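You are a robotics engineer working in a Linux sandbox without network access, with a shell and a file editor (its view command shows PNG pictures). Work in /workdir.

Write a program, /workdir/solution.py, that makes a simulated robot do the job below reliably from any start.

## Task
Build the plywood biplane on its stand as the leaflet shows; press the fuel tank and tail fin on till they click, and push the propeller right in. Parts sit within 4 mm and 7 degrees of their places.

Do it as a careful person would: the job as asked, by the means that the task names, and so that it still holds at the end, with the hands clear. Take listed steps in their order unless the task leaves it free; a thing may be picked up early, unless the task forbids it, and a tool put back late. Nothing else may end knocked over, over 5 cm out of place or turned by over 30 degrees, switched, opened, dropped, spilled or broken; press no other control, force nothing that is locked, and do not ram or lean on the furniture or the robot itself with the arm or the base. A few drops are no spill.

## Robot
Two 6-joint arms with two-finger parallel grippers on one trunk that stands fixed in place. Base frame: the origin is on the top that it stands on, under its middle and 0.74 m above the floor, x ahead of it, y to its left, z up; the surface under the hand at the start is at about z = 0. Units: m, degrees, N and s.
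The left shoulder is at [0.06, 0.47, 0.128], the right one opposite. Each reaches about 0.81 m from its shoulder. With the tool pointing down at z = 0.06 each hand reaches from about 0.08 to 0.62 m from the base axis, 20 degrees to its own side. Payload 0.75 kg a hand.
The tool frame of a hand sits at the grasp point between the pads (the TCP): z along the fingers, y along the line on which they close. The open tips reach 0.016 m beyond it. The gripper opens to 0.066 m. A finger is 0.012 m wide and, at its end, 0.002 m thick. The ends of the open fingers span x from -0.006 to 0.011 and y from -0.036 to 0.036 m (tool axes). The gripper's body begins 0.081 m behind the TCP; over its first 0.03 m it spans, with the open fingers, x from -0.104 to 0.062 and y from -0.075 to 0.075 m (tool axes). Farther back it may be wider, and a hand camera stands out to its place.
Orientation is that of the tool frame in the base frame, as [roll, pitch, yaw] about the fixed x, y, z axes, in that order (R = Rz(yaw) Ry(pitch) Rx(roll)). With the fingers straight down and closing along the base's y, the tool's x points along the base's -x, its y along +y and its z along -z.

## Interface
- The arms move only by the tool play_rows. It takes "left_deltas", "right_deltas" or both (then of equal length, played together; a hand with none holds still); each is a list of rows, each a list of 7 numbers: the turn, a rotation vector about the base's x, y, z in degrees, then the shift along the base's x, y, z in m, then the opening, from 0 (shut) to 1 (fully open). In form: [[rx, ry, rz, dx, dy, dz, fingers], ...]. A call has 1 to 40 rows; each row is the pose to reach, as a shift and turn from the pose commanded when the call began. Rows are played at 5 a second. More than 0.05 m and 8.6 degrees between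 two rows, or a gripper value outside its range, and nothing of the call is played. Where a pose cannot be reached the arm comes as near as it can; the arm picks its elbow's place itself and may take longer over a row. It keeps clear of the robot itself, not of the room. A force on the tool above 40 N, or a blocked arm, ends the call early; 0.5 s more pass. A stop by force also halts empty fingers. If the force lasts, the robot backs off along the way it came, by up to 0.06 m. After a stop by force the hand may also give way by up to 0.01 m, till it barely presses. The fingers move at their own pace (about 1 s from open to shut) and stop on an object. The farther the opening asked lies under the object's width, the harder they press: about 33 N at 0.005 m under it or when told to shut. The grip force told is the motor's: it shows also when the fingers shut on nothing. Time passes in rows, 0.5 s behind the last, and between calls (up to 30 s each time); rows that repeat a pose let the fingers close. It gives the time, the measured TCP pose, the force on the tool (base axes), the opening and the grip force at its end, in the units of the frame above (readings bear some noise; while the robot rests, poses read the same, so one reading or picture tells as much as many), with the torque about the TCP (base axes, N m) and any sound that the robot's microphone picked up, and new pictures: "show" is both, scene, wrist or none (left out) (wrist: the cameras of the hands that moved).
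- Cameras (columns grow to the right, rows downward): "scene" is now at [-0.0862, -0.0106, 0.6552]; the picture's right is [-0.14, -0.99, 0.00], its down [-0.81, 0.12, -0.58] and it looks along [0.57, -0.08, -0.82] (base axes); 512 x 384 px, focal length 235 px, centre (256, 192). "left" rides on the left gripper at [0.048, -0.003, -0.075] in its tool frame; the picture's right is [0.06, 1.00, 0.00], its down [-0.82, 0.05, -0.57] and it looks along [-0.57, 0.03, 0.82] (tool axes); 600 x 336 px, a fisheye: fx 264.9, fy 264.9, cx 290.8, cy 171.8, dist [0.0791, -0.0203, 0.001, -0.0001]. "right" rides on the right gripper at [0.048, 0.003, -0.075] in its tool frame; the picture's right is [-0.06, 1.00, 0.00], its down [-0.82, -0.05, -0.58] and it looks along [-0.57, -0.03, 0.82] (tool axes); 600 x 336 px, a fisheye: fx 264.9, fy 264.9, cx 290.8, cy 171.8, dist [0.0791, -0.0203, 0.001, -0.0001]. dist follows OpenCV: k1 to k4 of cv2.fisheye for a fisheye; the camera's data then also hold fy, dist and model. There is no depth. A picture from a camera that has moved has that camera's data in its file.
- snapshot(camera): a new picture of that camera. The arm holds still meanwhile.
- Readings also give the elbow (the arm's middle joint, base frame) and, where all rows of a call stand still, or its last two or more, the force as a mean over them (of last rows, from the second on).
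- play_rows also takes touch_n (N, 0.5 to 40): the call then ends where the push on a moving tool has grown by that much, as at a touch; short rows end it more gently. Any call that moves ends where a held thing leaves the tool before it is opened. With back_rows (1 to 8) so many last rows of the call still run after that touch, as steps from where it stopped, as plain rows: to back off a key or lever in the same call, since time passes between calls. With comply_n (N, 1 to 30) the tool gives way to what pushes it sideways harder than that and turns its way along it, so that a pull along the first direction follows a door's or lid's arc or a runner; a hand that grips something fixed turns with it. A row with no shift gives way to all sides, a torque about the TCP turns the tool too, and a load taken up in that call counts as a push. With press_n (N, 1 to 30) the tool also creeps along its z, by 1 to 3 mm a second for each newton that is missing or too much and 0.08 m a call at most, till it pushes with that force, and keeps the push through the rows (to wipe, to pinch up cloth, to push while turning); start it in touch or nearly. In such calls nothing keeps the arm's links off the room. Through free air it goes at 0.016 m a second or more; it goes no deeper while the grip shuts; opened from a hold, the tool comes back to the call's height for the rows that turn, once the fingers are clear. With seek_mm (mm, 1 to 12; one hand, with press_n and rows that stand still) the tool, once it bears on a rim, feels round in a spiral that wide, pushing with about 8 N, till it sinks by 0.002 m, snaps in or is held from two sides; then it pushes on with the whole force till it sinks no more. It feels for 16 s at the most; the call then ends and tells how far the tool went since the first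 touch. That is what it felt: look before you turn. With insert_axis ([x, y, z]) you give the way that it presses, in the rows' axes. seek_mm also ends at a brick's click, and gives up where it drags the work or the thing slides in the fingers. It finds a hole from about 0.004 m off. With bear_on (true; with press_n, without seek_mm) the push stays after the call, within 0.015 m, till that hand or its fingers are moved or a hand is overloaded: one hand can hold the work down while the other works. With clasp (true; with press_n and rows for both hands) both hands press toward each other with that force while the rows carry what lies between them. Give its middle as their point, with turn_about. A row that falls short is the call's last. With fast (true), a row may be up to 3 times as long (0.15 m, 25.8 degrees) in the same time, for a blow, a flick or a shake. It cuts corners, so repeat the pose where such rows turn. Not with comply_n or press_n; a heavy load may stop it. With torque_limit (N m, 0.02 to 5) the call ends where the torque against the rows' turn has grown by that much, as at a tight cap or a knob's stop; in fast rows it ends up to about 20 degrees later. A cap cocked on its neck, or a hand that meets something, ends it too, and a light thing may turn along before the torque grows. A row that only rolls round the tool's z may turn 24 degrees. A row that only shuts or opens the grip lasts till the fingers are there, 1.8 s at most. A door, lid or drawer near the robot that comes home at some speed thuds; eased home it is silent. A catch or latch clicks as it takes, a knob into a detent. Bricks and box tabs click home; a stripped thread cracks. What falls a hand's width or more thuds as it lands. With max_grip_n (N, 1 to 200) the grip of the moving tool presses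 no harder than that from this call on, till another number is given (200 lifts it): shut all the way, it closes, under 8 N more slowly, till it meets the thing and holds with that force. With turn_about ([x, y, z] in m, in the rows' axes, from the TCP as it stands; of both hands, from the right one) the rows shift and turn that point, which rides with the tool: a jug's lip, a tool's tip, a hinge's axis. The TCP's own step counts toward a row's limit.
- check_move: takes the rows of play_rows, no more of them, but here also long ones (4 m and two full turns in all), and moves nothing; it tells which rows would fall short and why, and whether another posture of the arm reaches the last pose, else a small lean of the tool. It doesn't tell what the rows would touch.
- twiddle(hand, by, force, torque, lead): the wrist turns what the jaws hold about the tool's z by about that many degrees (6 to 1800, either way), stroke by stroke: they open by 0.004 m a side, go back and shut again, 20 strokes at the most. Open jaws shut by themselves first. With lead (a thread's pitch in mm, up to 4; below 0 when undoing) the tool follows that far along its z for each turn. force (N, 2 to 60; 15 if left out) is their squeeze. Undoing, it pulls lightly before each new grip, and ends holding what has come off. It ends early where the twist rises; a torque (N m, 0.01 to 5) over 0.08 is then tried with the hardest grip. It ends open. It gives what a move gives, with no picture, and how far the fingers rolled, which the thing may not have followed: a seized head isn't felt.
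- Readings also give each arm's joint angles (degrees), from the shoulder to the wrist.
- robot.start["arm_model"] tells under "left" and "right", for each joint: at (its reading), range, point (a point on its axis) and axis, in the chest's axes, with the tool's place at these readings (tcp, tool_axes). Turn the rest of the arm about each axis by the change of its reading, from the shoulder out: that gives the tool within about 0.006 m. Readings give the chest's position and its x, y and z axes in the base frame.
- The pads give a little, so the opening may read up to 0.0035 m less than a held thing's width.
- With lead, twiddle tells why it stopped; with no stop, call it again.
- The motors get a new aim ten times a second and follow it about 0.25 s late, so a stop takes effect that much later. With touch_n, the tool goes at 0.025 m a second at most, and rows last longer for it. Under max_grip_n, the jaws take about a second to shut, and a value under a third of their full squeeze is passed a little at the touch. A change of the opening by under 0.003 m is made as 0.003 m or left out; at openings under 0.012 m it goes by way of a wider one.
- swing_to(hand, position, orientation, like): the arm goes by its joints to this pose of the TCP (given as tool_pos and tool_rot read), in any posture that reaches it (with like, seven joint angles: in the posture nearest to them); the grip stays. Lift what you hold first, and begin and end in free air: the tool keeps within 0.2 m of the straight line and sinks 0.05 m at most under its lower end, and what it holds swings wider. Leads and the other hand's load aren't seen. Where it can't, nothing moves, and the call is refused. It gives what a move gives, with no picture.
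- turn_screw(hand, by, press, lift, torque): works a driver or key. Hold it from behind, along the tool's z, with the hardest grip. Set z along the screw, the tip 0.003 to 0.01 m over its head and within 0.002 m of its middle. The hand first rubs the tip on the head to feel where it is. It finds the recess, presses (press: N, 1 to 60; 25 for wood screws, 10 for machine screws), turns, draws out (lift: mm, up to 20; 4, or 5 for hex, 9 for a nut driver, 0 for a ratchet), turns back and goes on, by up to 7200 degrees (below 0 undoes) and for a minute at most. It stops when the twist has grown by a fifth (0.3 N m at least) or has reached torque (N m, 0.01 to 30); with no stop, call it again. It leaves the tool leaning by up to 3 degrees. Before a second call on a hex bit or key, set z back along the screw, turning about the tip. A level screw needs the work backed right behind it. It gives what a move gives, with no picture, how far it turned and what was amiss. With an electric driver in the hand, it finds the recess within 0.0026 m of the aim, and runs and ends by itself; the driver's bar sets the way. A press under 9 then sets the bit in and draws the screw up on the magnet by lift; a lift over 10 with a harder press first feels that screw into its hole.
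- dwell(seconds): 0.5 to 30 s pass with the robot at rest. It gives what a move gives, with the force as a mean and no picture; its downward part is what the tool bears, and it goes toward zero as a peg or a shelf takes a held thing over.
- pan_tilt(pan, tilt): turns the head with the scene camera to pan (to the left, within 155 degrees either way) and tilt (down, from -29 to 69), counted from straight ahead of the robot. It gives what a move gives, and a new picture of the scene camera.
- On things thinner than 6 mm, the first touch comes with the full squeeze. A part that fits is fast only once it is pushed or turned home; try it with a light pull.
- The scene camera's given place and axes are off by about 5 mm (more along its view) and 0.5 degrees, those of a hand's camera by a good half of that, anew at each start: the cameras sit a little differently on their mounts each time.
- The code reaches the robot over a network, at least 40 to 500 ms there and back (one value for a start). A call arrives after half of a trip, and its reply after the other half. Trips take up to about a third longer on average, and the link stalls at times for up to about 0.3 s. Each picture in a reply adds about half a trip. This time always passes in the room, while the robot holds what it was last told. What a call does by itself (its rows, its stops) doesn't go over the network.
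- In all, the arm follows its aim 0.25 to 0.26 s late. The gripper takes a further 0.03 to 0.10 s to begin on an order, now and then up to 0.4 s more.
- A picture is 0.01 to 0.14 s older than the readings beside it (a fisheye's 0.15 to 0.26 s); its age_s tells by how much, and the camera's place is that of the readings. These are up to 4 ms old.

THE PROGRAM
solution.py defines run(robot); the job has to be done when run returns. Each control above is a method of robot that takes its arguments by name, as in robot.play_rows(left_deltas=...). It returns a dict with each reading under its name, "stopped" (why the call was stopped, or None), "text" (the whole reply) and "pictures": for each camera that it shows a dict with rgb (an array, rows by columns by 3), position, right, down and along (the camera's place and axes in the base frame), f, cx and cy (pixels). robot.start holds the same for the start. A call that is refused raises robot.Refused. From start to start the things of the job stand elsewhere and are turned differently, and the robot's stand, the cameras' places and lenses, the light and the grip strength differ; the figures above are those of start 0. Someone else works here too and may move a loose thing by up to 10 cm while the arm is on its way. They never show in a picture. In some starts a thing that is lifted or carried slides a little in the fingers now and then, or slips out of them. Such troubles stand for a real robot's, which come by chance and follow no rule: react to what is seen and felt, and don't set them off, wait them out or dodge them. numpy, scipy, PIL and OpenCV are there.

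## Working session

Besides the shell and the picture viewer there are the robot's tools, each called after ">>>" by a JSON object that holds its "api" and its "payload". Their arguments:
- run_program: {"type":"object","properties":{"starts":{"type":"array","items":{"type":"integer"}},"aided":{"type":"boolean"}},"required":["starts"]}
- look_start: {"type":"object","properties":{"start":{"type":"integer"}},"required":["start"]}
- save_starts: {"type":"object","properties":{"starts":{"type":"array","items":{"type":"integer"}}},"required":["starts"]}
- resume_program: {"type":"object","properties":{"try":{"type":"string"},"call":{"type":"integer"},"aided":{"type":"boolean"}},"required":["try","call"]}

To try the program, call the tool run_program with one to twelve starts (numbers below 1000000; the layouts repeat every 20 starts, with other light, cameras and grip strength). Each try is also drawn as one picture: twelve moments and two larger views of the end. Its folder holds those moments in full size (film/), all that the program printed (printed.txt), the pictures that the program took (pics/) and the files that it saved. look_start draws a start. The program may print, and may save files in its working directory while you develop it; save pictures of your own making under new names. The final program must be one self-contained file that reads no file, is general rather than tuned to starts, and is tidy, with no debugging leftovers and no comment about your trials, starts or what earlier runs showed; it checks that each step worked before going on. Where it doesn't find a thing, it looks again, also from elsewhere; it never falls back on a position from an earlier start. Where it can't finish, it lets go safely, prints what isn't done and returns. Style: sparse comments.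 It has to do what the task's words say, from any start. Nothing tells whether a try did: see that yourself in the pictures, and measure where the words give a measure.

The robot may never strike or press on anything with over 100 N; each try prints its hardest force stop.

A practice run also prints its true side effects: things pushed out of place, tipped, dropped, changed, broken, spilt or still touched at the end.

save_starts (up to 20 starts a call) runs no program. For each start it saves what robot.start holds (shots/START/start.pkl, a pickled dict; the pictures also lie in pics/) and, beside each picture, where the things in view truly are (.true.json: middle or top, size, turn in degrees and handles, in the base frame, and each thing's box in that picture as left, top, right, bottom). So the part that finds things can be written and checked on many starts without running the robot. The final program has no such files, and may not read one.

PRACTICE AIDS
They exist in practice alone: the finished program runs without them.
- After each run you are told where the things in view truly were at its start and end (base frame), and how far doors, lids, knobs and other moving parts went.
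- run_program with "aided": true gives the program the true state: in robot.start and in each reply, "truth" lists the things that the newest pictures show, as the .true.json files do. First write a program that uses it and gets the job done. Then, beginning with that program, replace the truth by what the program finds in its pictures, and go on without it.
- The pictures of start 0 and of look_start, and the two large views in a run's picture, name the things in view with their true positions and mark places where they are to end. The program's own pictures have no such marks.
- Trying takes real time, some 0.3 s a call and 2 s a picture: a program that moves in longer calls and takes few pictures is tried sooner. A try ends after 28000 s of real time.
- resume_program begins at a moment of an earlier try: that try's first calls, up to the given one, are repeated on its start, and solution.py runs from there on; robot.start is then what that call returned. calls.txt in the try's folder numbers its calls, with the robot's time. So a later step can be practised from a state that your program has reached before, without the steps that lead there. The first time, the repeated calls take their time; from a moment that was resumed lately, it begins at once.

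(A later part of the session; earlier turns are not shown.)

```bash
cd /workdir; df -h . | tail -1; for r in runs/059_*; do echo "== ${r: -3}: $(grep -E 'TROUBLE| > |!!' $r/log.txt | grep -v 'heard: snap$' | awk '$1>45' | grep -v 'recover\|look_over\|TROUBLE a move' | sed -E 's/^([0-9]+) [0-9]+ +/\1 /' | cut -c1-52 | head -14 | tr '\n' '|')"; done; cp -r src src_059
```

```text
/dev/vda        252G   41G   41G  51% /
== 353: 81 > move_aside fin|84 > drag fin|96 > towed [ 75. -27.   0.   0.   0.   0.]|114 > put_down left|147 > withdraw lower wing |331 TROUBLE the tank is not where it should be|412 > askew tail -9.3 lift 1.5|416 > withdraw fin |476 > centre fin 52|
== 354: 383 > press propeller (0.3,)|
== 355: 68 > move_aside fin|83 > put_down left|264 > press upper wing (6,)|278 TROUBLE the upper wing is not home|311 > press upper wing (6,)|324 TROUBLE the upper wing is not home|543 > centre fin 52|
== 356: 348 > move_aside fin|348 > put_down left|454 > press propeller (0.3,)|
== 357: 234 > drag tank|245 > towed [ 14. -79.   0.   0.   0.   0.]|278 TROUBLE the fuselage is not where it should be|285 TROUBLE the fuselage is not where it should be|427 > press propeller (0.3,)|
== 358: 79 > move_aside fin|92 > put_down left|125 > withdraw lower wing |311 > withdraw tank |464 > press propeller (0.3,)|
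== 359: 178 > withdraw strut |428 > centre fin 52|444 > reseat|468 > press propeller (0.3,)|
== 360: 400 TROUBLE the fuselage is not where it should be|437 > centre fin 52|
== 361: 194 TROUBLE the lower wing is not where it should be|266 > press upper wing (6,)|278 TROUBLE the upper wing is not home|357 !! play_rows stopped in row 14 (left hand): the |358 > search tailplane|
== 362: 197 > withdraw strut STUCK|242 > press upper wing (6,)|254 TROUBLE the upper wing is not home|
== 363: 92 !! play_rows stopped in row 8 (left hand): the he|93 > search lower wing|260 > withdraw upper wing |319 > press tank (12, 19, 26)|460 > centre upper wing 48|481 > press propeller (0.3,)|
== 364: 100 > withdraw lower wing |434 > centre fin 52|451 > centre upper wing 48|471 > press propeller (0.3,)|
```

```bash
cd /workdir && cat src/i_job.py
```

```text
from h_find import *
# ---------------------------------------------------------------- the job

LOOSENESS = spread(np.array([.2, .2, .3]), np.array([.5, 1.1, .6]))


class Fitting:
    """Joins a held part to its bearer: one corner of the joint goes in first and feels for the walls.

    A stage is the corner's place (x, y and height in mm from the joint's entry), the tilt and the push (N).
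    """

    def __init__(self, job, arm, thing, corner):
        self.job, self.rig, self.arm, self.thing, self.part, self.corner = job, job.rig, arm, thing, PARTS[thing.name], corner
        self.axes, self.tip = self.part.mouth[:3, :3], apply(self.part.mouth, np.r_[corner * self.part.size / 2, 0])
        self.inward, self.depth = corner * (1 if self.part.male else -1), self.part.depth / MM
        self.stage, self.entered, self.fixed, self.grasp = np.r_[self.place(), 0, 0, 0, 0], False, None, thing.T
        # The stand slides under a firm push from the front, and the lower wing dips under a strut.
        self.firmness, self.give = (.35, 20 * DEG) if thing is job.propeller else (1, 10 * DEG)
        self.lean, self.dip = (1.25 if corner[0] * thing.place[0, 3] > 0 else .8, 1.5) if thing in job.struts else (1, 0)

    def tool(self, stage):
        goal = self.job.goal(self.thing, self.entered) if self.fixed is None else self.fixed
        shift = self.axes @ (stage[:3] * MM + self.part.depth * Z)
        return goal @ pose(p=shift) @ tilted(self.part, self.corner, stage[3] * self.lean) @ inv(self.thing.T)

    def place(self):
        return ((apply(inv(self.job.goal(self.thing)) @ self.thing.pose(), self.tip) - self.tip) @ self.axes - self.part.depth * Z) / MM

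    def go(self, place, tilt, push=(0, 0, 0), rows=8, tail=4):
        stage = np.r_[place, tilt, push]
        stages = np.linspace(self.stage, stage, rows + 1)[1:]
        pushes = self.firmness * stages[:, 4:] @ (self.job.goal(self.thing)[:3, :3] @ self.axes).T
        self.rig.follow(self.arm, [self.tool(s) for s in stages], apply(self.thing.T, self.tip), pushes, tail)
        self.stage = stage

    def line(self):
        """The x and y along which the part slides. Seen from above, the shaft may seem too high or low while it is in its hole."""
        return self.place()[:2] * (self.thing is self.job.propeller)

    def drift(self):
        """How far the bearer has already given way in the direction in which the corner feels."""
        nominal = inv(self.job.goal(self.thing)) @ self.job.stand.pose() @ self.thing.place
        return (self.tip - apply(nominal, self.tip)) @ self.axes[:, :2] @ self.inward / MM

    def push(self, force, rows=8, tail=4):
        self.go(np.r_[self.line(), -self.depth], 0, -force * Z, rows, tail)

    def look(self, touched=True):
        bearer = self.job.bearer(self.thing)
        self.job.watch(self.arm, self.thing, touched, bearer)
        if not bearer.seen and self.job.backing(self.job.stand) < .5:
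            raise Trouble('the %s is not where it should be' % bearer.name)
        if norm(between(self.grasp, self.thing.T)[3:]) > self.give:
            raise Trouble('the %s has turned in the fingers' % self.thing.name)
        place = self.place()
        self.thing.sunk = -place[2] > .4 * self.depth and abs(place[:2]).max() < 4
        return place

    def astray(self):
        """Whether the propeller's shaft is beside the hole, or is prising the nose up."""
        return self.thing is self.job.propeller and (abs(self.place()[:2]).max() > 5 or self.job.askew())

    def hover(self):
        rig, arm, aside = self.rig, self.arm, -2.6 * self.inward
        self.stage = np.r_[aside, 14, 1, 0, 0, 0]
        if norm(self.place()) > 40:
            rig.travel(arm, self.tool(self.stage + [0, 0, 20, 0, 0, 0, 0]))
            self.look(False)
        rig.glide(arm, self.tool(self.stage), tail=4)
        self.look(False)
        self.stage[2] = 4
        for _ in range(3):
            rig.settle(arm, self.tool(self.stage), MM, apply(self.thing.T, self.tip), 1)
            if abs(self.look(False)[:2] - aside).max() < 1.3:
                break

    def enter(self):
        self.hover()
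        if self.dip:
            self.fixed = self.job.goal(self.thing)
        self.go(np.r_[self.stage[:2], -.5 - self.dip], 1, -2 * Z)
        beyond, (likely, sure) = np.full(2, .6), (2, 2) if self.thing is self.job.propeller else (2.3, 3.4)
        for rows in (12, 6, 6, 6):
            self.go(np.r_[beyond * self.inward, -1 - self.dip], 1, np.r_[.2 * self.inward, -2], rows)
            place = self.look()
            short = -place[:2] * self.inward
            if -place[2] > (likely if short.max() < .7 else sure) or short.min() < -2 or self.job.askew():
                break
            beyond += np.clip(short + .8, 0, 2)
        self.stage[:3], self.fixed = place, None
        return -place[2] > (0 if abs(place[:2]).max() < 1.15 else likely - .1) and not self.astray()

    def slide(self):
        self.go(np.r_[(self.stage[:2] + self.line()) / 2, self.stage[2] - .5], 0, np.r_[.1 * self.inward, -2], rows=10)
        height = self.look()[2] + self.depth
        self.entered = True
        if self.thing is self.job.upper_wing and height < self.depth - 1:
            # Lifted clear, the struts stand upright again.
            self.go([0, 0, 10 - self.depth], 0, rows=5, tail=8)
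            self.look()
            self.go([0, 0, 5 - self.depth], 0, -Z, rows=6, tail=6)
            return self.look()[2] + self.depth < 9
        for force in (2.5,) if self.dip else (2.5, 4, 6):
            if height < (3.3 if self.thing.name in SNAPPING else 1) or height > self.depth - 1 or self.astray():
                break
            self.stage[2] = height - self.depth
            self.push(force, 6 + int(height), 6)
            height = self.look()[2] + self.depth
        return height < (10 if self.thing is self.job.propeller else min(4, self.depth / 2))

    def withdraw(self):
        """Draws the part out; if its bearer comes along, puts both back."""
        self.thing.sunk = False
        self.go(np.r_[self.line(), 10], 0, rows=10 - int(self.place()[2]) // 2)
        if self.look()[2] > .7:
            return True
        self.entered = True
        self.push(2.5, 20, 6)
        return False

    def finish(self):
        job, thing = self.job, self.thing
        if thing.name in SNAPPING and self.place()[2] + self.depth < 5 and not job.askew():
            for force in (11, 17):
                if not job.clicked(thing):
                    self.push(force)
            self.push(1)
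        if thing is job.propeller:
            self.push(2.5)
        else:
            self.rig.glide(self.arm, self.arm.pose(), tail=6)
        job.leave(thing)
        job.release(self.arm)
        job.watch(self.arm, thing, True, job.bearer(thing))


class Job(Finder):
    def __init__(self, robot):
        super().__init__(Rig(robot))
        self.done, self.tried, self.attempt = [], [], 0
        _, self.lower_wing, self.fuselage, *self.struts, self.upper_wing, self.tank, _, self.fin, self.propeller = self.parts
        self.stand.place = pose()
        for thing in self.parts:
            thing.place, thing.clicks, thing.stuck, thing.sunk = PARTS[thing.name].place.copy(), np.inf, False, False
        self.struts[1].place[0, 3] *= -1

    def bearer(self, thing):
        return next(t for t in [self.stand] + self.parts if t.name == PARTS[thing.name].on)

    def goal(self, thing, upright=False):
        """Where a part belongs: on its bearer as that stands, or as it would stand if nothing tilted it."""
        bearer = self.lower_wing if upright and thing is self.upper_wing else self.bearer(thing)
        T = bearer.pose()
        if upright and bearer is not self.stand:
            mouth = PARTS[bearer.name].mouth
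            G = self.goal(bearer, True) @ mouth
            T = G @ pose(rz(rotvec((inv(G) @ T @ mouth)[:3, :3])[2])) @ inv(mouth)
        return T @ inv(bearer.place) @ thing.place

    def planner(self, thing):
        return Planner(self.rig, thing, self.goal(thing))

    def foresee(self, thing, shift=0 * Z):
        """A planner for the time when the parts before this one are in their places."""
        k, S = self.parts.index(thing), shifted(self.stand.pose(), shift)
        obstacles = self.world.bodies(*self.parts[:k + 1], *self.rig.arms) + [(p.shape, S @ p.place) for p in self.parts[:k]]
        return Planner(self.rig, thing, S @ thing.place, obstacles)

    def misfit(self, thing):
        """How far a part's joint is aside, short of home and turned; the propeller's spin is told apart."""
        mouth = PARTS[thing.name].mouth
        d = between(pose(), inv(self.goal(thing) @ mouth) @ thing.pose() @ mouth)
        return norm(d[:2]), d[2], norm(d[3:5] if thing is self.propeller else d[3:]), abs(d[5])

    def offset(self, thing, point=None):
        """How far a point of a part, its middle if none is given, is from its place, in the stand's axes."""
        point = thing.shape.mid if point is None else point
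        return apply(inv(self.stand.pose()) @ thing.pose(), point) - apply(thing.place, point)

    def askew(self):
        """Whether the fuselage is lifted in its joint, or its tail swung to the edge of the post."""
        tail, joint = self.offset(self.fuselage, np.array([(0, 68, 20), (0, -29, 0)]) * MM)
        return self.tank in self.done and (abs(tail[0]) > 7.5 * MM or joint[2] > 3.3 * MM)

    def joined(self, thing):
        aside, short, turned, _ = self.misfit(thing)
        return aside < 4 * MM and -4 * MM < short < PARTS[thing.name].depth - MM and turned < 12 * DEG

    def home(self, thing, tolerance, angle=5 * DEG):
        return thing.seen and self.joined(thing) and self.misfit(thing)[1] < tolerance and self.misfit(thing)[2] < angle

    @staticmethod
    def leans(thing, angle):
        return thing.pose()[2, 2] < np.cos(angle)

    def clicked(self, thing):
        return thing.name in SNAPPING and self.rig.clicks > thing.clicks

    def shaken(self):
        self.stand.loosen(spread(np.array([1, 1, .01]), np.array([.02, .02, .5])))
        for thing in self.done:
            thing.relax(inv(thing.parent.place) @ thing.place, LOOSENESS, .7)

    def watch(self, arm, thing, touched=False, *others):
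        """Looks at a part in the hand, or about to be, and at the model."""
        if touched:
            self.shaken()
        if thing is arm.held:
            if arm.empty():
                raise Trouble('the %s has slipped out' % thing.name)
            thing.loosen(spread(.3, .6) if touched else spread(.1, .2), arm.pose() @ pose(p=PAD))
        self.rig.look(arm, thing, self.stand, *others)
        if not thing.seen:
            raise Trouble('the %s is not where it should be' % thing.name)

    # ------------------------------------------------------------ handling

    @staticmethod
    def hold(arm):
        """The grip that a hand truly has."""
        return Grip(inv(arm.held.T), arm.grip.width, arm.grip.cost)

    def reach(self, arm, thing, grip, where):
        """Puts the open fingers round a part; where() gives its pose as each look corrects it."""
        rig = self.rig
        self.tried.append((arm, grip))
        if thing.parent not in rig.arms:
            rig.park(rig.other(arm))
        rig.fingers(arm, grip.opening)
        rig.travel(arm, backed(where() @ grip.T, .05))
        self.watch(arm, thing)
        rig.glide(arm, backed(where() @ grip.T, .024), tail=4)
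        self.watch(arm, thing)
        rig.settle(arm, where() @ grip.T if thing.parent else grounded(thing.name, where(), grip, 0), 1.2 * MM, tries=2)

    def take(self, arm, thing, grip):
        self.reach(arm, thing, grip, thing.pose)
        self.rig.fingers(arm, 0)
        if abs(arm.width + 1.5 * MM - grip.width) > (3.5 + grip.askew / 4) * MM:
            thing.found = thing.parent is not None or self.attempt % 2 == 0
            raise Trouble('the fingers did not close on the %s' % thing.name)
        thing.attach(arm)
        thing.loosen(*thing.doubt())
        thing.loosen(spread(1.5, 2 + X * grip.askew * .6), arm.pose() @ pose(p=PAD))
        arm.held, arm.grip, thing.stuck, thing.sunk = thing, grip, False, False
        self.world.constrain(about(-apply(thing.pose() @ grip.T, PAD))[:3].T.dot(arm.pose()[:3, 1])[None] @ (thing.jacobian() - arm.jacobian()),
                             -apply(thing.T @ grip.T, PAD)[1:2], np.eye(1) * (.4 * MM) ** 2)

    def choose(self, thing, to_fit=True):
        """The arm and grip to pick a part up with. One that lies in a corner, or is missed again and again, is dragged out first."""
        if thing.parent is None and self.attempt % 4 == 3:
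            self.drag(thing)
        for tight in (False, False, True):
            planner = self.planner(thing)
            picks = planner.picks(tight, self.tried)
            if picks:
                plan = to_fit and planner.plan(picks)[1]
                return plan[0][:2] if plan else picks[0][1:]
            if not tight and thing.parent is None:
                self.drag(thing)
        pinches = planner.pinches()
        if not pinches:
            raise Trouble('no way to pick the %s up' % thing.name)
        return pinches[self.attempt % len(pinches)]

    def drag(self, thing):
        """Slides and turns a loose part to where there is more room round it, if there is such a place."""
        T, planner, skin = thing.pose(), self.planner(thing), thing.shape.skin
        others, length = planner.obstacles + FIXTURES, np.ptp(skin, axis=0).argmax()
        thirds = np.array_split(skin[skin[:, length].argsort()], 3)

        def room(way, limit, up=0., bodies=others + GUARDS):
            return gap([(thing.shape, shifted(nudged(T, way), up * Z))], bodies, limit)

        def cramp(way):
            beside = sum(min(shape.nearest(apply(inv(B) @ nudged(T, way), third), .04) for shape, B in others + GUARDS) for third in thirds)
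            return .15 * norm(way * [1, 1, 1, .1, .1, .1]) - min(beside, room(way, .1, .06), room(way, .1, .12))

        ways = [np.zeros(6)] + [np.r_[rz(heading * DEG) @ X * distance, spin * DEG * Z]
                                for heading in range(0, 360, 20) for distance in (.02, .05, .08) for spin in (0, -7, 7)]
        pinches, least = planner.pinches(), room(ways[0], .004, 0, others) - 3.5 * MM
        for way in itertools.takewhile(np.any, sorted(ways, key=cramp)):
            if all(room(share * way, .004, 0, others) >= least for share in np.linspace(0, 1, 10)):
                if self.tow(planner, pinches, way) if pinches else self.rake(thing, unit(T[:3, length] * [1, 1, 0]), way):
                    thing.found = False
                    return self.search_at(thing, apply(nudged(T, way), thing.shape.mid), []) or self.search(thing)

    def tow(self, planner, pinches, way):
        """Slides a part along in one of these rough grips, if a hand can go that way."""
        rig, thing, T = self.rig, planner.thing, planner.thing.pose()
< truncated lines 292-448 >
...=.03 * Z), shifted(move, .004 * Z))
        for arm, axis, sign, lean in itertools.product(self.rig.arms, axes, (1, -1), range(-45, 46, 15)):
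            approach = turn(axis * lean * DEG) @ -Z
            R = np.c_[np.cross(axis * sign, approach), axis * sign, approach]
            tip = np.array([4 - 4.9 * np.sign(round(R[2, 0], 2)), 0, 16]) * MM
            T = pose(R, point - R @ tip)
            options.append((strain(arm, [step @ T for step in steps]) + abs(lean) / 15, arm, T, tip))
        for cost, arm, T, tip in sorted(options, key=lambda o: o[0]):
            if cost < np.inf and all(self.rig.room(arm, ik(arm.side, step @ T), obstacles, .004, width) > .002 for step in steps):
                return arm, T, tip
        return None, None, None

    def approach(self, arm, thing, target, tip, width):
        """Brings the fingertips to rest just above their target on a part."""
        rig = self.rig
        rig.park(rig.other(arm))
        rig.travel(arm, target(.03))
        self.watch(arm, thing, True)
        rig.fingers(arm, width)
        rig.glide(arm, target(.008), tail=4)
        rig.look(arm, thing)
        rig.settle(arm, target(.003), MM, tip, 2)

    def press(self, thing, forces):
        """Presses a part down with the fingertips, harder each time, till it clicks."""
        rig, (point, axes, width) = self.rig, PARTS[thing.name].spot
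        point, wide = np.array(point) * MM, width and max(width, 16) * MM
        arm, T, tip = self.poking(apply(thing.pose(), point), [self.stand.pose()[:3, :3] @ axis for axis in axes], wide)

        def target(height=0.):
            return shifted(T, apply(thing.pose(), point) - apply(T, tip) + height * Z)

        if not arm:
            raise Trouble('no way to press on the %s' % thing.name)
        self.approach(arm, thing, target, tip, wide)
        rig.fingers(arm, width * MM)
        for before, force in zip([0, *forces], forces):
            rig.follow(arm, [target()] * 8, tip, np.outer(np.linspace(before, force, 8), -Z), 4)
            if self.clicked(thing):
                break
        rig.follow(arm, [target()] * 8, tip, np.outer(np.linspace(force, 0, 8), -Z), 0)
        rig.fingers(arm, wide)
        rig.glide(arm, target(.03))
        self.shaken()
        self.leave(thing)
        self.inspect(thing, self.bearer(thing))

    def bed_down(self, thing):
        if not self.home(thing, 1.5 * MM) or self.leans(thing, 5 * DEG):
            self.inspect(thing, self.bearer(thing))
        if thing.seen and self.joined(thing) and not self.home(thing, 1.5 * MM):
            self.press(thing, (6,))
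        return self.home(thing, 2.3 * MM)

    def snap_on(self, thing):
        for forces in ((12, 19, 26), (22, 27)):
            if not self.clicked(thing) and thing.seen and self.joined(thing):
                if self.askew():
                    raise Trouble('the model is askew')
                self.press(thing, forces)
        if thing is self.tank and not self.clicked(thing) and self.home(thing, 2 * MM):
            # Right down without a click, it is upside down.
            thing.attach(thing.parent, PARTS['tank'].alike[1])
        return self.clicked(thing)

    def secure(self, thing):
        """Presses a part on again if one has been heard to come undone."""
        if self.rig.clicks < len(SNAPPING):
            thing.clicks = self.rig.clicks
            self.inspect(thing, self.fuselage)
            self.press(thing, (12, 19, 26))

    def face(self, propeller):
        """Looks at the nose from the front; any touch may have spun the blades."""
        visited = []
        propeller.loosen(spread(0, 8 * Z), propeller.pose() @ PARTS['propeller'].mouth)
        while not visited or len(visited) < 3 and not propeller.seen:
            self.inspect(propeller, self.fuselage, visited=visited, side=-self.stand.pose()[:3, 1])

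    def level_blades(self, propeller):
        """Lowers a fingertip on each blade till they stay level."""
        for _ in range(4):
            self.face(propeller)
            if not propeller.seen or self.misfit(propeller)[3] < 4 * DEG:
                break
            self.press(propeller, (.3,))

    def trim(self, propeller):
        """Levels the blades, and pushes the propeller in again if that has drawn it out."""
        for _ in range(3):
            self.venture(self.level_blades, propeller)
            if self.home(propeller, 1.6 * MM, 7 * DEG):
                break
            self.done.remove(propeller)
            self.persist(self.fit, propeller)

    def push_in(self, thing):
        """Grips the propeller again where it sits till it is right in."""
        for tries_left in (2, 1, 0):
            self.face(thing)
            if not (tries_left and thing.seen and self.joined(thing)) or self.home(thing, 1.2 * MM):
                return self.home(thing, 2.3 * MM, 7 * DEG)
            arm, grip = self.choose(thing)
            self.take(arm, thing, grip)
            self.watch(arm, thing, True, self.fuselage)
            fitting = Fitting(self, arm, thing, CORNERS[0])
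            self.rig.glide(arm, fitting.tool(fitting.stage), speed=.008)
            fitting.push(2.5)
            fitting.look()
            fitting.finish()

    def fit(self, thing):
        if thing.parent in self.rig.arms:
            self.regain(thing)
        if self.askew():
            self.true_up(self.fuselage)
        if not self.clicked(thing):
            if thing.parent not in self.rig.arms:
                self.locate(thing)
            if thing.parent is not self.bearer(thing) or thing.stuck or not self.joined(thing):
                self.seat(self.fetch(thing), thing)
        if not (self.snap_on if thing.name in SNAPPING else self.push_in if thing is self.propeller else self.bed_down)(thing):
            thing.stuck = True
            raise Trouble('the %s is not home' % thing.name)
        thing.relax(inv(thing.parent.place) @ thing.place, LOOSENESS, .5)
        self.done.append(thing)

    def level(self, fuselage):
        """Presses the fuselage down if a strut has tipped the wing under it."""
        if abs((inv(self.stand.pose()) @ self.lower_wing.pose())[2, 0]) > np.sin(2.5 * DEG):
            self.press(fuselage, (6,))

    def centre(self, thing, among):
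        """Nearly shuts the fingers, in one of these grips, round the place where a part belongs."""
        for _, arm, grip in self.planner(thing).picks(False, self.tried, among)[:1]:
            self.reach(arm, thing, grip, lambda: self.stand.pose() @ thing.place)
            self.rig.fingers(arm, grip.width + 1.2 * MM)
            self.release(arm)

    def reseat(self):
        """Lifts the model by its tank till the struts stand free, and lowers it squarely."""
        rig, tank = self.rig, self.tank
        arm, grip = self.choose(tank, False)
        self.reach(arm, tank, grip, tank.pose)
        rig.fingers(arm, 0)
        T = self.stand.pose() @ tank.place @ inv(tank.pose()) @ arm.pose()
        rig.glide(arm, shifted(T, 8.5 * MM * Z), speed=.005, tail=10)
        rig.follow(arm, [shifted(T, h * MM * Z) for h in np.linspace(8, 0, 20)], pushes=np.outer(np.geomspace(.3, 3, 20), -Z))
        rig.glide(arm, arm.pose(), tail=6)
        self.release(arm)
        for thing in self.done:
            thing.relax(inv(thing.parent.place) @ thing.place, 2 * LOOSENESS, .3)

    def true_up(self, fuselage):
        """Sets the model square on its stand where the play of the joints has added up."""
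        for tries_left in (5, 4, 3, 2, 1, 0):
            self.shaken()
            fuselage.loosen(spread(.5, 1))
            visited = []
            for _ in range(2):
                self.inspect(self.stand, fuselage, self.upper_wing, distance=.26, visited=visited)
            if tries_left and (self.askew() or max(norm(self.offset(self.tank)), *(abs(self.offset(t)[2]) for t in self.done)) > 2 * MM):
                self.reseat()
            elif not tries_left or self.fin not in self.done:
                break
            elif abs(self.offset(self.fin)[0]) > 2.2 * MM:
                self.centre(self.fin, [grip for grip in grips('fin') if grip.width < 7 * MM])
            elif max(abs(self.offset(strut)[1]) for strut in self.struts) > 2.2 * MM:
                middle = [grip for grip in grips('upper wing') if norm(apply(grip.T, PAD)) < MM]
                self.centre(self.upper_wing, [Grip(shifted(grip.T, x * X), grip.width, 0) for grip in middle for x in (-.092, .092)])
            else:
                break

    def audit(self, thing):
        """Strikes a fitted part off the list if no look finds it in its place."""
        visited = []
        while not (self.home(thing, 3 * MM, 7 * DEG) and thing.fit.support > .6):
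            if len(visited) == 3:
                return self.done.remove(thing)
            self.inspect(thing, self.bearer(thing), visited=visited)

    def take_stock(self):
        """Audits all fitted parts, and returns those that are gone from the model."""
        gone = []
        for thing in self.done[::-1]:
            self.persist(self.audit, thing)
            gone += [thing] * (thing not in self.done and not thing.seen)
        for thing in gone:
            thing.found = False
        return gone

    def add(self, thing):
        """Fits the next part, with what has to be done before and after it."""
        if thing in self.struts and self.upper_wing in self.done:
            self.done.remove(self.upper_wing)
            self.persist(self.move_aside, self.upper_wing)
        if thing in (self.lower_wing, self.upper_wing):
            self.make_room(.015 * (thing is self.lower_wing))
        thing.clicks = self.rig.clicks
        self.persist(self.fit, thing)
        if thing in self.struts:
            self.venture(self.level, self.fuselage)
        if thing is self.fin and self.leans(thing, 2.5 * DEG):
            self.venture(self.true_up, self.fuselage)
        if thing in (*self.struts, self.upper_wing):
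            for strut in [t for t in self.struts if t in self.done]:
                self.persist(self.audit, strut)

    def build(self):
        for _ in range(2 * len(self.parts)):
            thing = next((t for t in self.parts if t not in self.done), None)
            if thing is None:
                break
            try:
                self.add(thing)
            except Trouble:
                # A model that has fallen apart is built anew, unless parts of it have clicked together.
                self.persist(self.let_go, thing)
                gone = self.take_stock()
                if not gone or self.rig.clicks:
                    raise
                for part in gone[::-1]:
                    self.persist(self.search, part, 3)
        if len(self.done) == len(self.parts):
            self.venture(self.true_up, self.fuselage)
            for thing in self.fin, self.tank:
                self.venture(self.secure, thing)
            self.trim(self.propeller)
        self.take_stock()

    # ------------------------------------------------------------ mishaps

    def persist(self, action, thing, attempts=10):
        self.tried = []
        for self.attempt in range(attempts):
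            try:
                if self.attempt:
                    self.recover(thing)
                return action(thing)
            except (Trouble, self.rig.robot.Refused, ValueError, cv2.error) as trouble:
                print(trouble)
        raise Trouble('giving up on the %s' % thing.name)

    def venture(self, action, thing):
        """Tries a step that the job may do without."""
        try:
            self.persist(action, thing, 4)
        except Trouble:
            self.persist(self.let_go, thing)

    def recover(self, thing):
        """Finds out what the hands still hold, and gets them clear."""
        rig = self.rig
        rig.call('dwell', seconds=1)
        for name in HOLDERS:
            self.furniture[name].loosen(*self.furniture[name].doubt())
        # A part that sits in its joint is let go of: pulling on it might lift the model.
        seated = self.clicked(thing) or thing.sunk and thing.parent in rig.arms
        holders = [arm for arm in rig.arms if arm.held and not arm.empty() and not seated]
        for arm in rig.arms:
            arm.held = thing if arm in holders and (arm is thing.parent or thing.parent not in holders) else None
            if arm.held and arm is not thing.parent:
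                thing.attach(arm)
        freed = thing.parent in rig.arms and not holders
        if freed and (seated or self.joined(thing)):
            rig.glide(thing.parent, thing.parent.pose(), tail=6)
            self.leave(thing)
            if not self.joined(thing):
                thing.relax(inv(thing.parent.place) @ thing.place, 9 * LOOSENESS, 0)
        elif freed:
            self.lose(thing)
        for arm in sorted(rig.arms, key=lambda arm: arm.held is not None):
            if arm.held is None or rig.room(arm, arm.q + arm.bias, self.world.bodies(arm, thing), .03, load=(thing.shape, thing.T)) < .03:
                self.retreat(arm)
        if holders or freed and thing.found:
            self.look_over()

    def lose(self, thing):
        """Notes that a part has dropped. Over its place, the upper wing may have come to lie on the struts."""
        aside, short, *_ = self.misfit(thing)
        thing.attach(None)
        thing.found = thing is self.upper_wing and aside < .05
        if thing.found:
            thing.T = shifted(thing.T, (PARTS[thing.name].depth - short) * Z)
            thing.loosen(spread(np.array([15, 15, 4]), 8))

    def regain(self, thing):
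        """Sees how a part lies in the hand; if that isn't plain, or after several mishaps, lays it down."""
        arm = thing.parent
        thing.loosen(*thing.doubt())
        self.rig.look(arm, thing)
        if self.attempt % 3 == 0 or not thing.seen or thing.fit.support < .75:
            self.put_down(arm)

    def let_go(self, thing):
        if not self.attempt:
            self.recover(thing)
        if thing.parent in self.rig.arms:
            self.put_down(thing.parent)

    def wind_up(self):
        """Lays down what is still held and takes the hands away."""
        for thing in self.parts:
            if thing.parent in self.rig.arms:
                with contextlib.suppress(Trouble):
                    self.persist(self.let_go, thing, 3)
        with contextlib.suppress(Trouble):
            self.persist(lambda _: self.clear_view(), self.propeller, 3)


def run(robot):
    job = Job(robot)
    try:
        job.persist(lambda _: job.survey(), job.parts[0], 3)
        job.build()
    except Trouble as trouble:
        print(trouble)
    job.wind_up()
    missing = [thing.name for thing in job.parts if thing not in job.done or norm(job.offset(thing)) > 4 * MM]
    missing += ['a click'] * (job.rig.clicks < len(SNAPPING))
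    print('Not done: ' + ', '.join(missing) if missing else 'The biplane is built.')
```

```bash
cd /workdir && ls runs/059_start361 | head -30; ls tmp | head -100; tail -25 runs/059_start361/log.txt | cut -c1-200
```

```text
calls.pkl
calls.txt
film
film.png
log.txt
ov
pics
printed.txt
solution.py
state_0.pkl
state_1.pkl
state_10.pkl
state_2.pkl
state_3.pkl
state_4.pkl
state_5.pkl
state_6.pkl
state_7.pkl
state_8.pkl
state_9.pkl
P.json
P1.json
__pycache__
a.png
a.txt
b.png
b.txt
b1.png
b2.png
ba.py
ba1.pkl
base.pkl
boot.py
bundle.py
bundle_033.py
bundle_037.py
bundle_050.py
cams.pkl
case_019_start0_35.pkl
case_019_start0_37.pkl
case_019_start0_54.pkl
case_019_start7_28.pkl
cases
cl.py
cm.py
cm2.py
cm3.py
cm4.py
cm_s.pkl
col.py
crop.py
dev.py
dev_solution.py
devjob.py
drops.py
drops2.py
drops3.py
drops_1.pkl
drops_2.pkl
e30.py
e31.py
e32.py
e33.py
ed.py
ev.sh
ex2.py
f.txt
f2.py
f3.py
fake.py
fent.py
ft.py
fv.py
h1.py
hreg.py
i_job_old.py
j1.py
j2.py
j297.pkl
k.py
lf.py
lf2.py
lf3.py
lf4.py
lf_a.txt
lf_b.txt
lg.sh
ll.sh
lv.py
m0.png
m1.png
m2.png
m3.png
mm.py
models.py
mont.py
new.pkl
o.png
o1.png
o2.png
oor.py
ov.py
p1.py
p27.py
p28.py
p29.py
p30.py
p40.py
pent.py
pm.py
popl.py
q.py
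r1.py
r1.txt
r2.txt
raw.py
reach.py
rec.py
rectify.py
rel
470 0 saved 10 call 470
472 0   look *stand:0.95/103 wing :1.00/104 fusel:0.99/66 lower:0.94/129 *fusel:0.85/56 strut:0.96/14 *upper:0.89/130 tank:0.61/40 tailp:0.77/14 fin:0.62/12 prope:0.87/120
472 0   offsets st[ 0.2 -0.8 -0.3] up[ 0.4 -0.1  0. ] ta[ 0.5 -0.4  0.3] ta[-2.3 -0.3  0.7] fi[-2.1 -0.4  0.9] pr[ 1.9 -0.3 -0.7]
476 0   look *stand:0.94/209 wing :1.00/14 fusel:1.00/23 under:0.88/94 lower:0.87/40 *fusel:0.80/104 strut:0.90/14 strut:0.82/31 *upper:0.70/67 tailp:0.91/38 fin:0.75/57 prope:0.88/14
476 0   offsets st[ 0.8 -1.4  0.1] up[ 0.3  0.2 -0.1] ta[ 0.4 -0.1  0.2] ta[-2.2  0.1  0.5] fi[-2.1  0.2  0.8] pr[ 1.8 -0.4 -0.5]
479 0   look stand:0.94/139 wing :1.00/111 fusel:0.98/72 lower:0.96/119 *fusel:0.87/53 strut:0.96/19 upper:0.88/137 tank:0.75/36 tailp:0.78/15 *prope:0.88/112
479 0    misfit propeller [0.3 0.5 1.1 2.2]
479 0  audit propeller [ 1.9 -0.4 -0.6  1.4  2.4  1.5]
481 0   look stand:0.95/52 wing :1.00/48 fusel:1.00/59 *fusel:0.97/45 upper:0.99/52 tailp:0.97/95 *fin:0.86/68
481 0    misfit fin [0.1 0.2 0.6 0.1]
481 0  audit fin [-2.3 -0.1  0.7  0.8 -0.3  1.6]
481 0  audit tailplane [-2.4 -0.1  0.4  0.8  0.4  2.4]
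483 0   look stand:0.84/32 wing :1.00/37 fusel:0.97/62 lower:0.79/113 *fusel:0.90/71 strut:0.96/17 strut:0.97/43 upper:0.94/256 *tank:0.81/79 tailp:0.96/65 fin:0.84/44 prope:0.96/22
483 0    misfit tank [0.1 0.3 0.3 0. ]
483 0  audit tank [ 0.5 -0.1  0.3  0.4 -0.2  1.5]
483 0  audit upper wing [ 0.4  0.4 -0.2  0.4  0.1  1.1]
483 0  audit strut [ 0.7 -1.5  0.1  0.4  0.4  0.7]
483 0  audit strut [ 0.6  1.8 -0.3  0.1  0.   0.6]
483 0  audit fuselage [-0.4  0.   0.1  0.3  0.1  1.5]
483 0  audit lower wing [ 0.4  0.3 -0.1  0.   0.1  1.1]
485 0   look *stand:0.92/111 wing :1.00/66 fusel:0.98/59 *under:0.72/126 lower:0.97/86 fusel:0.78/49 strut:0.84/18 upper:0.96/99 tailp:0.99/30 prope:0.86/117
485 0    misfit undercarriage [ 0.3 -0.2  0.2  0.1]
485 0  audit undercarriage [ 0.3  0.2 -0.2 -0.2  0.1  0.1]
486 1078 END 10 un[ 0.3  0.2 -0.2] lo[ 0.4  0.3 -0.2] fu[-0.4  0.   0.2] st[ 0.6  1.8 -0.3] st[ 0.5 -1.7  0.2] up[ 0.3  0.3 -0.1] ta[ 0.5 -0.1  0.3] ta[-2.4 -0.1  0.4] fi[-2.3 -0.1  0.8] pr[ 2.  -0.5 
486 1078 cpu 64.828281039 5.76268719999999
```

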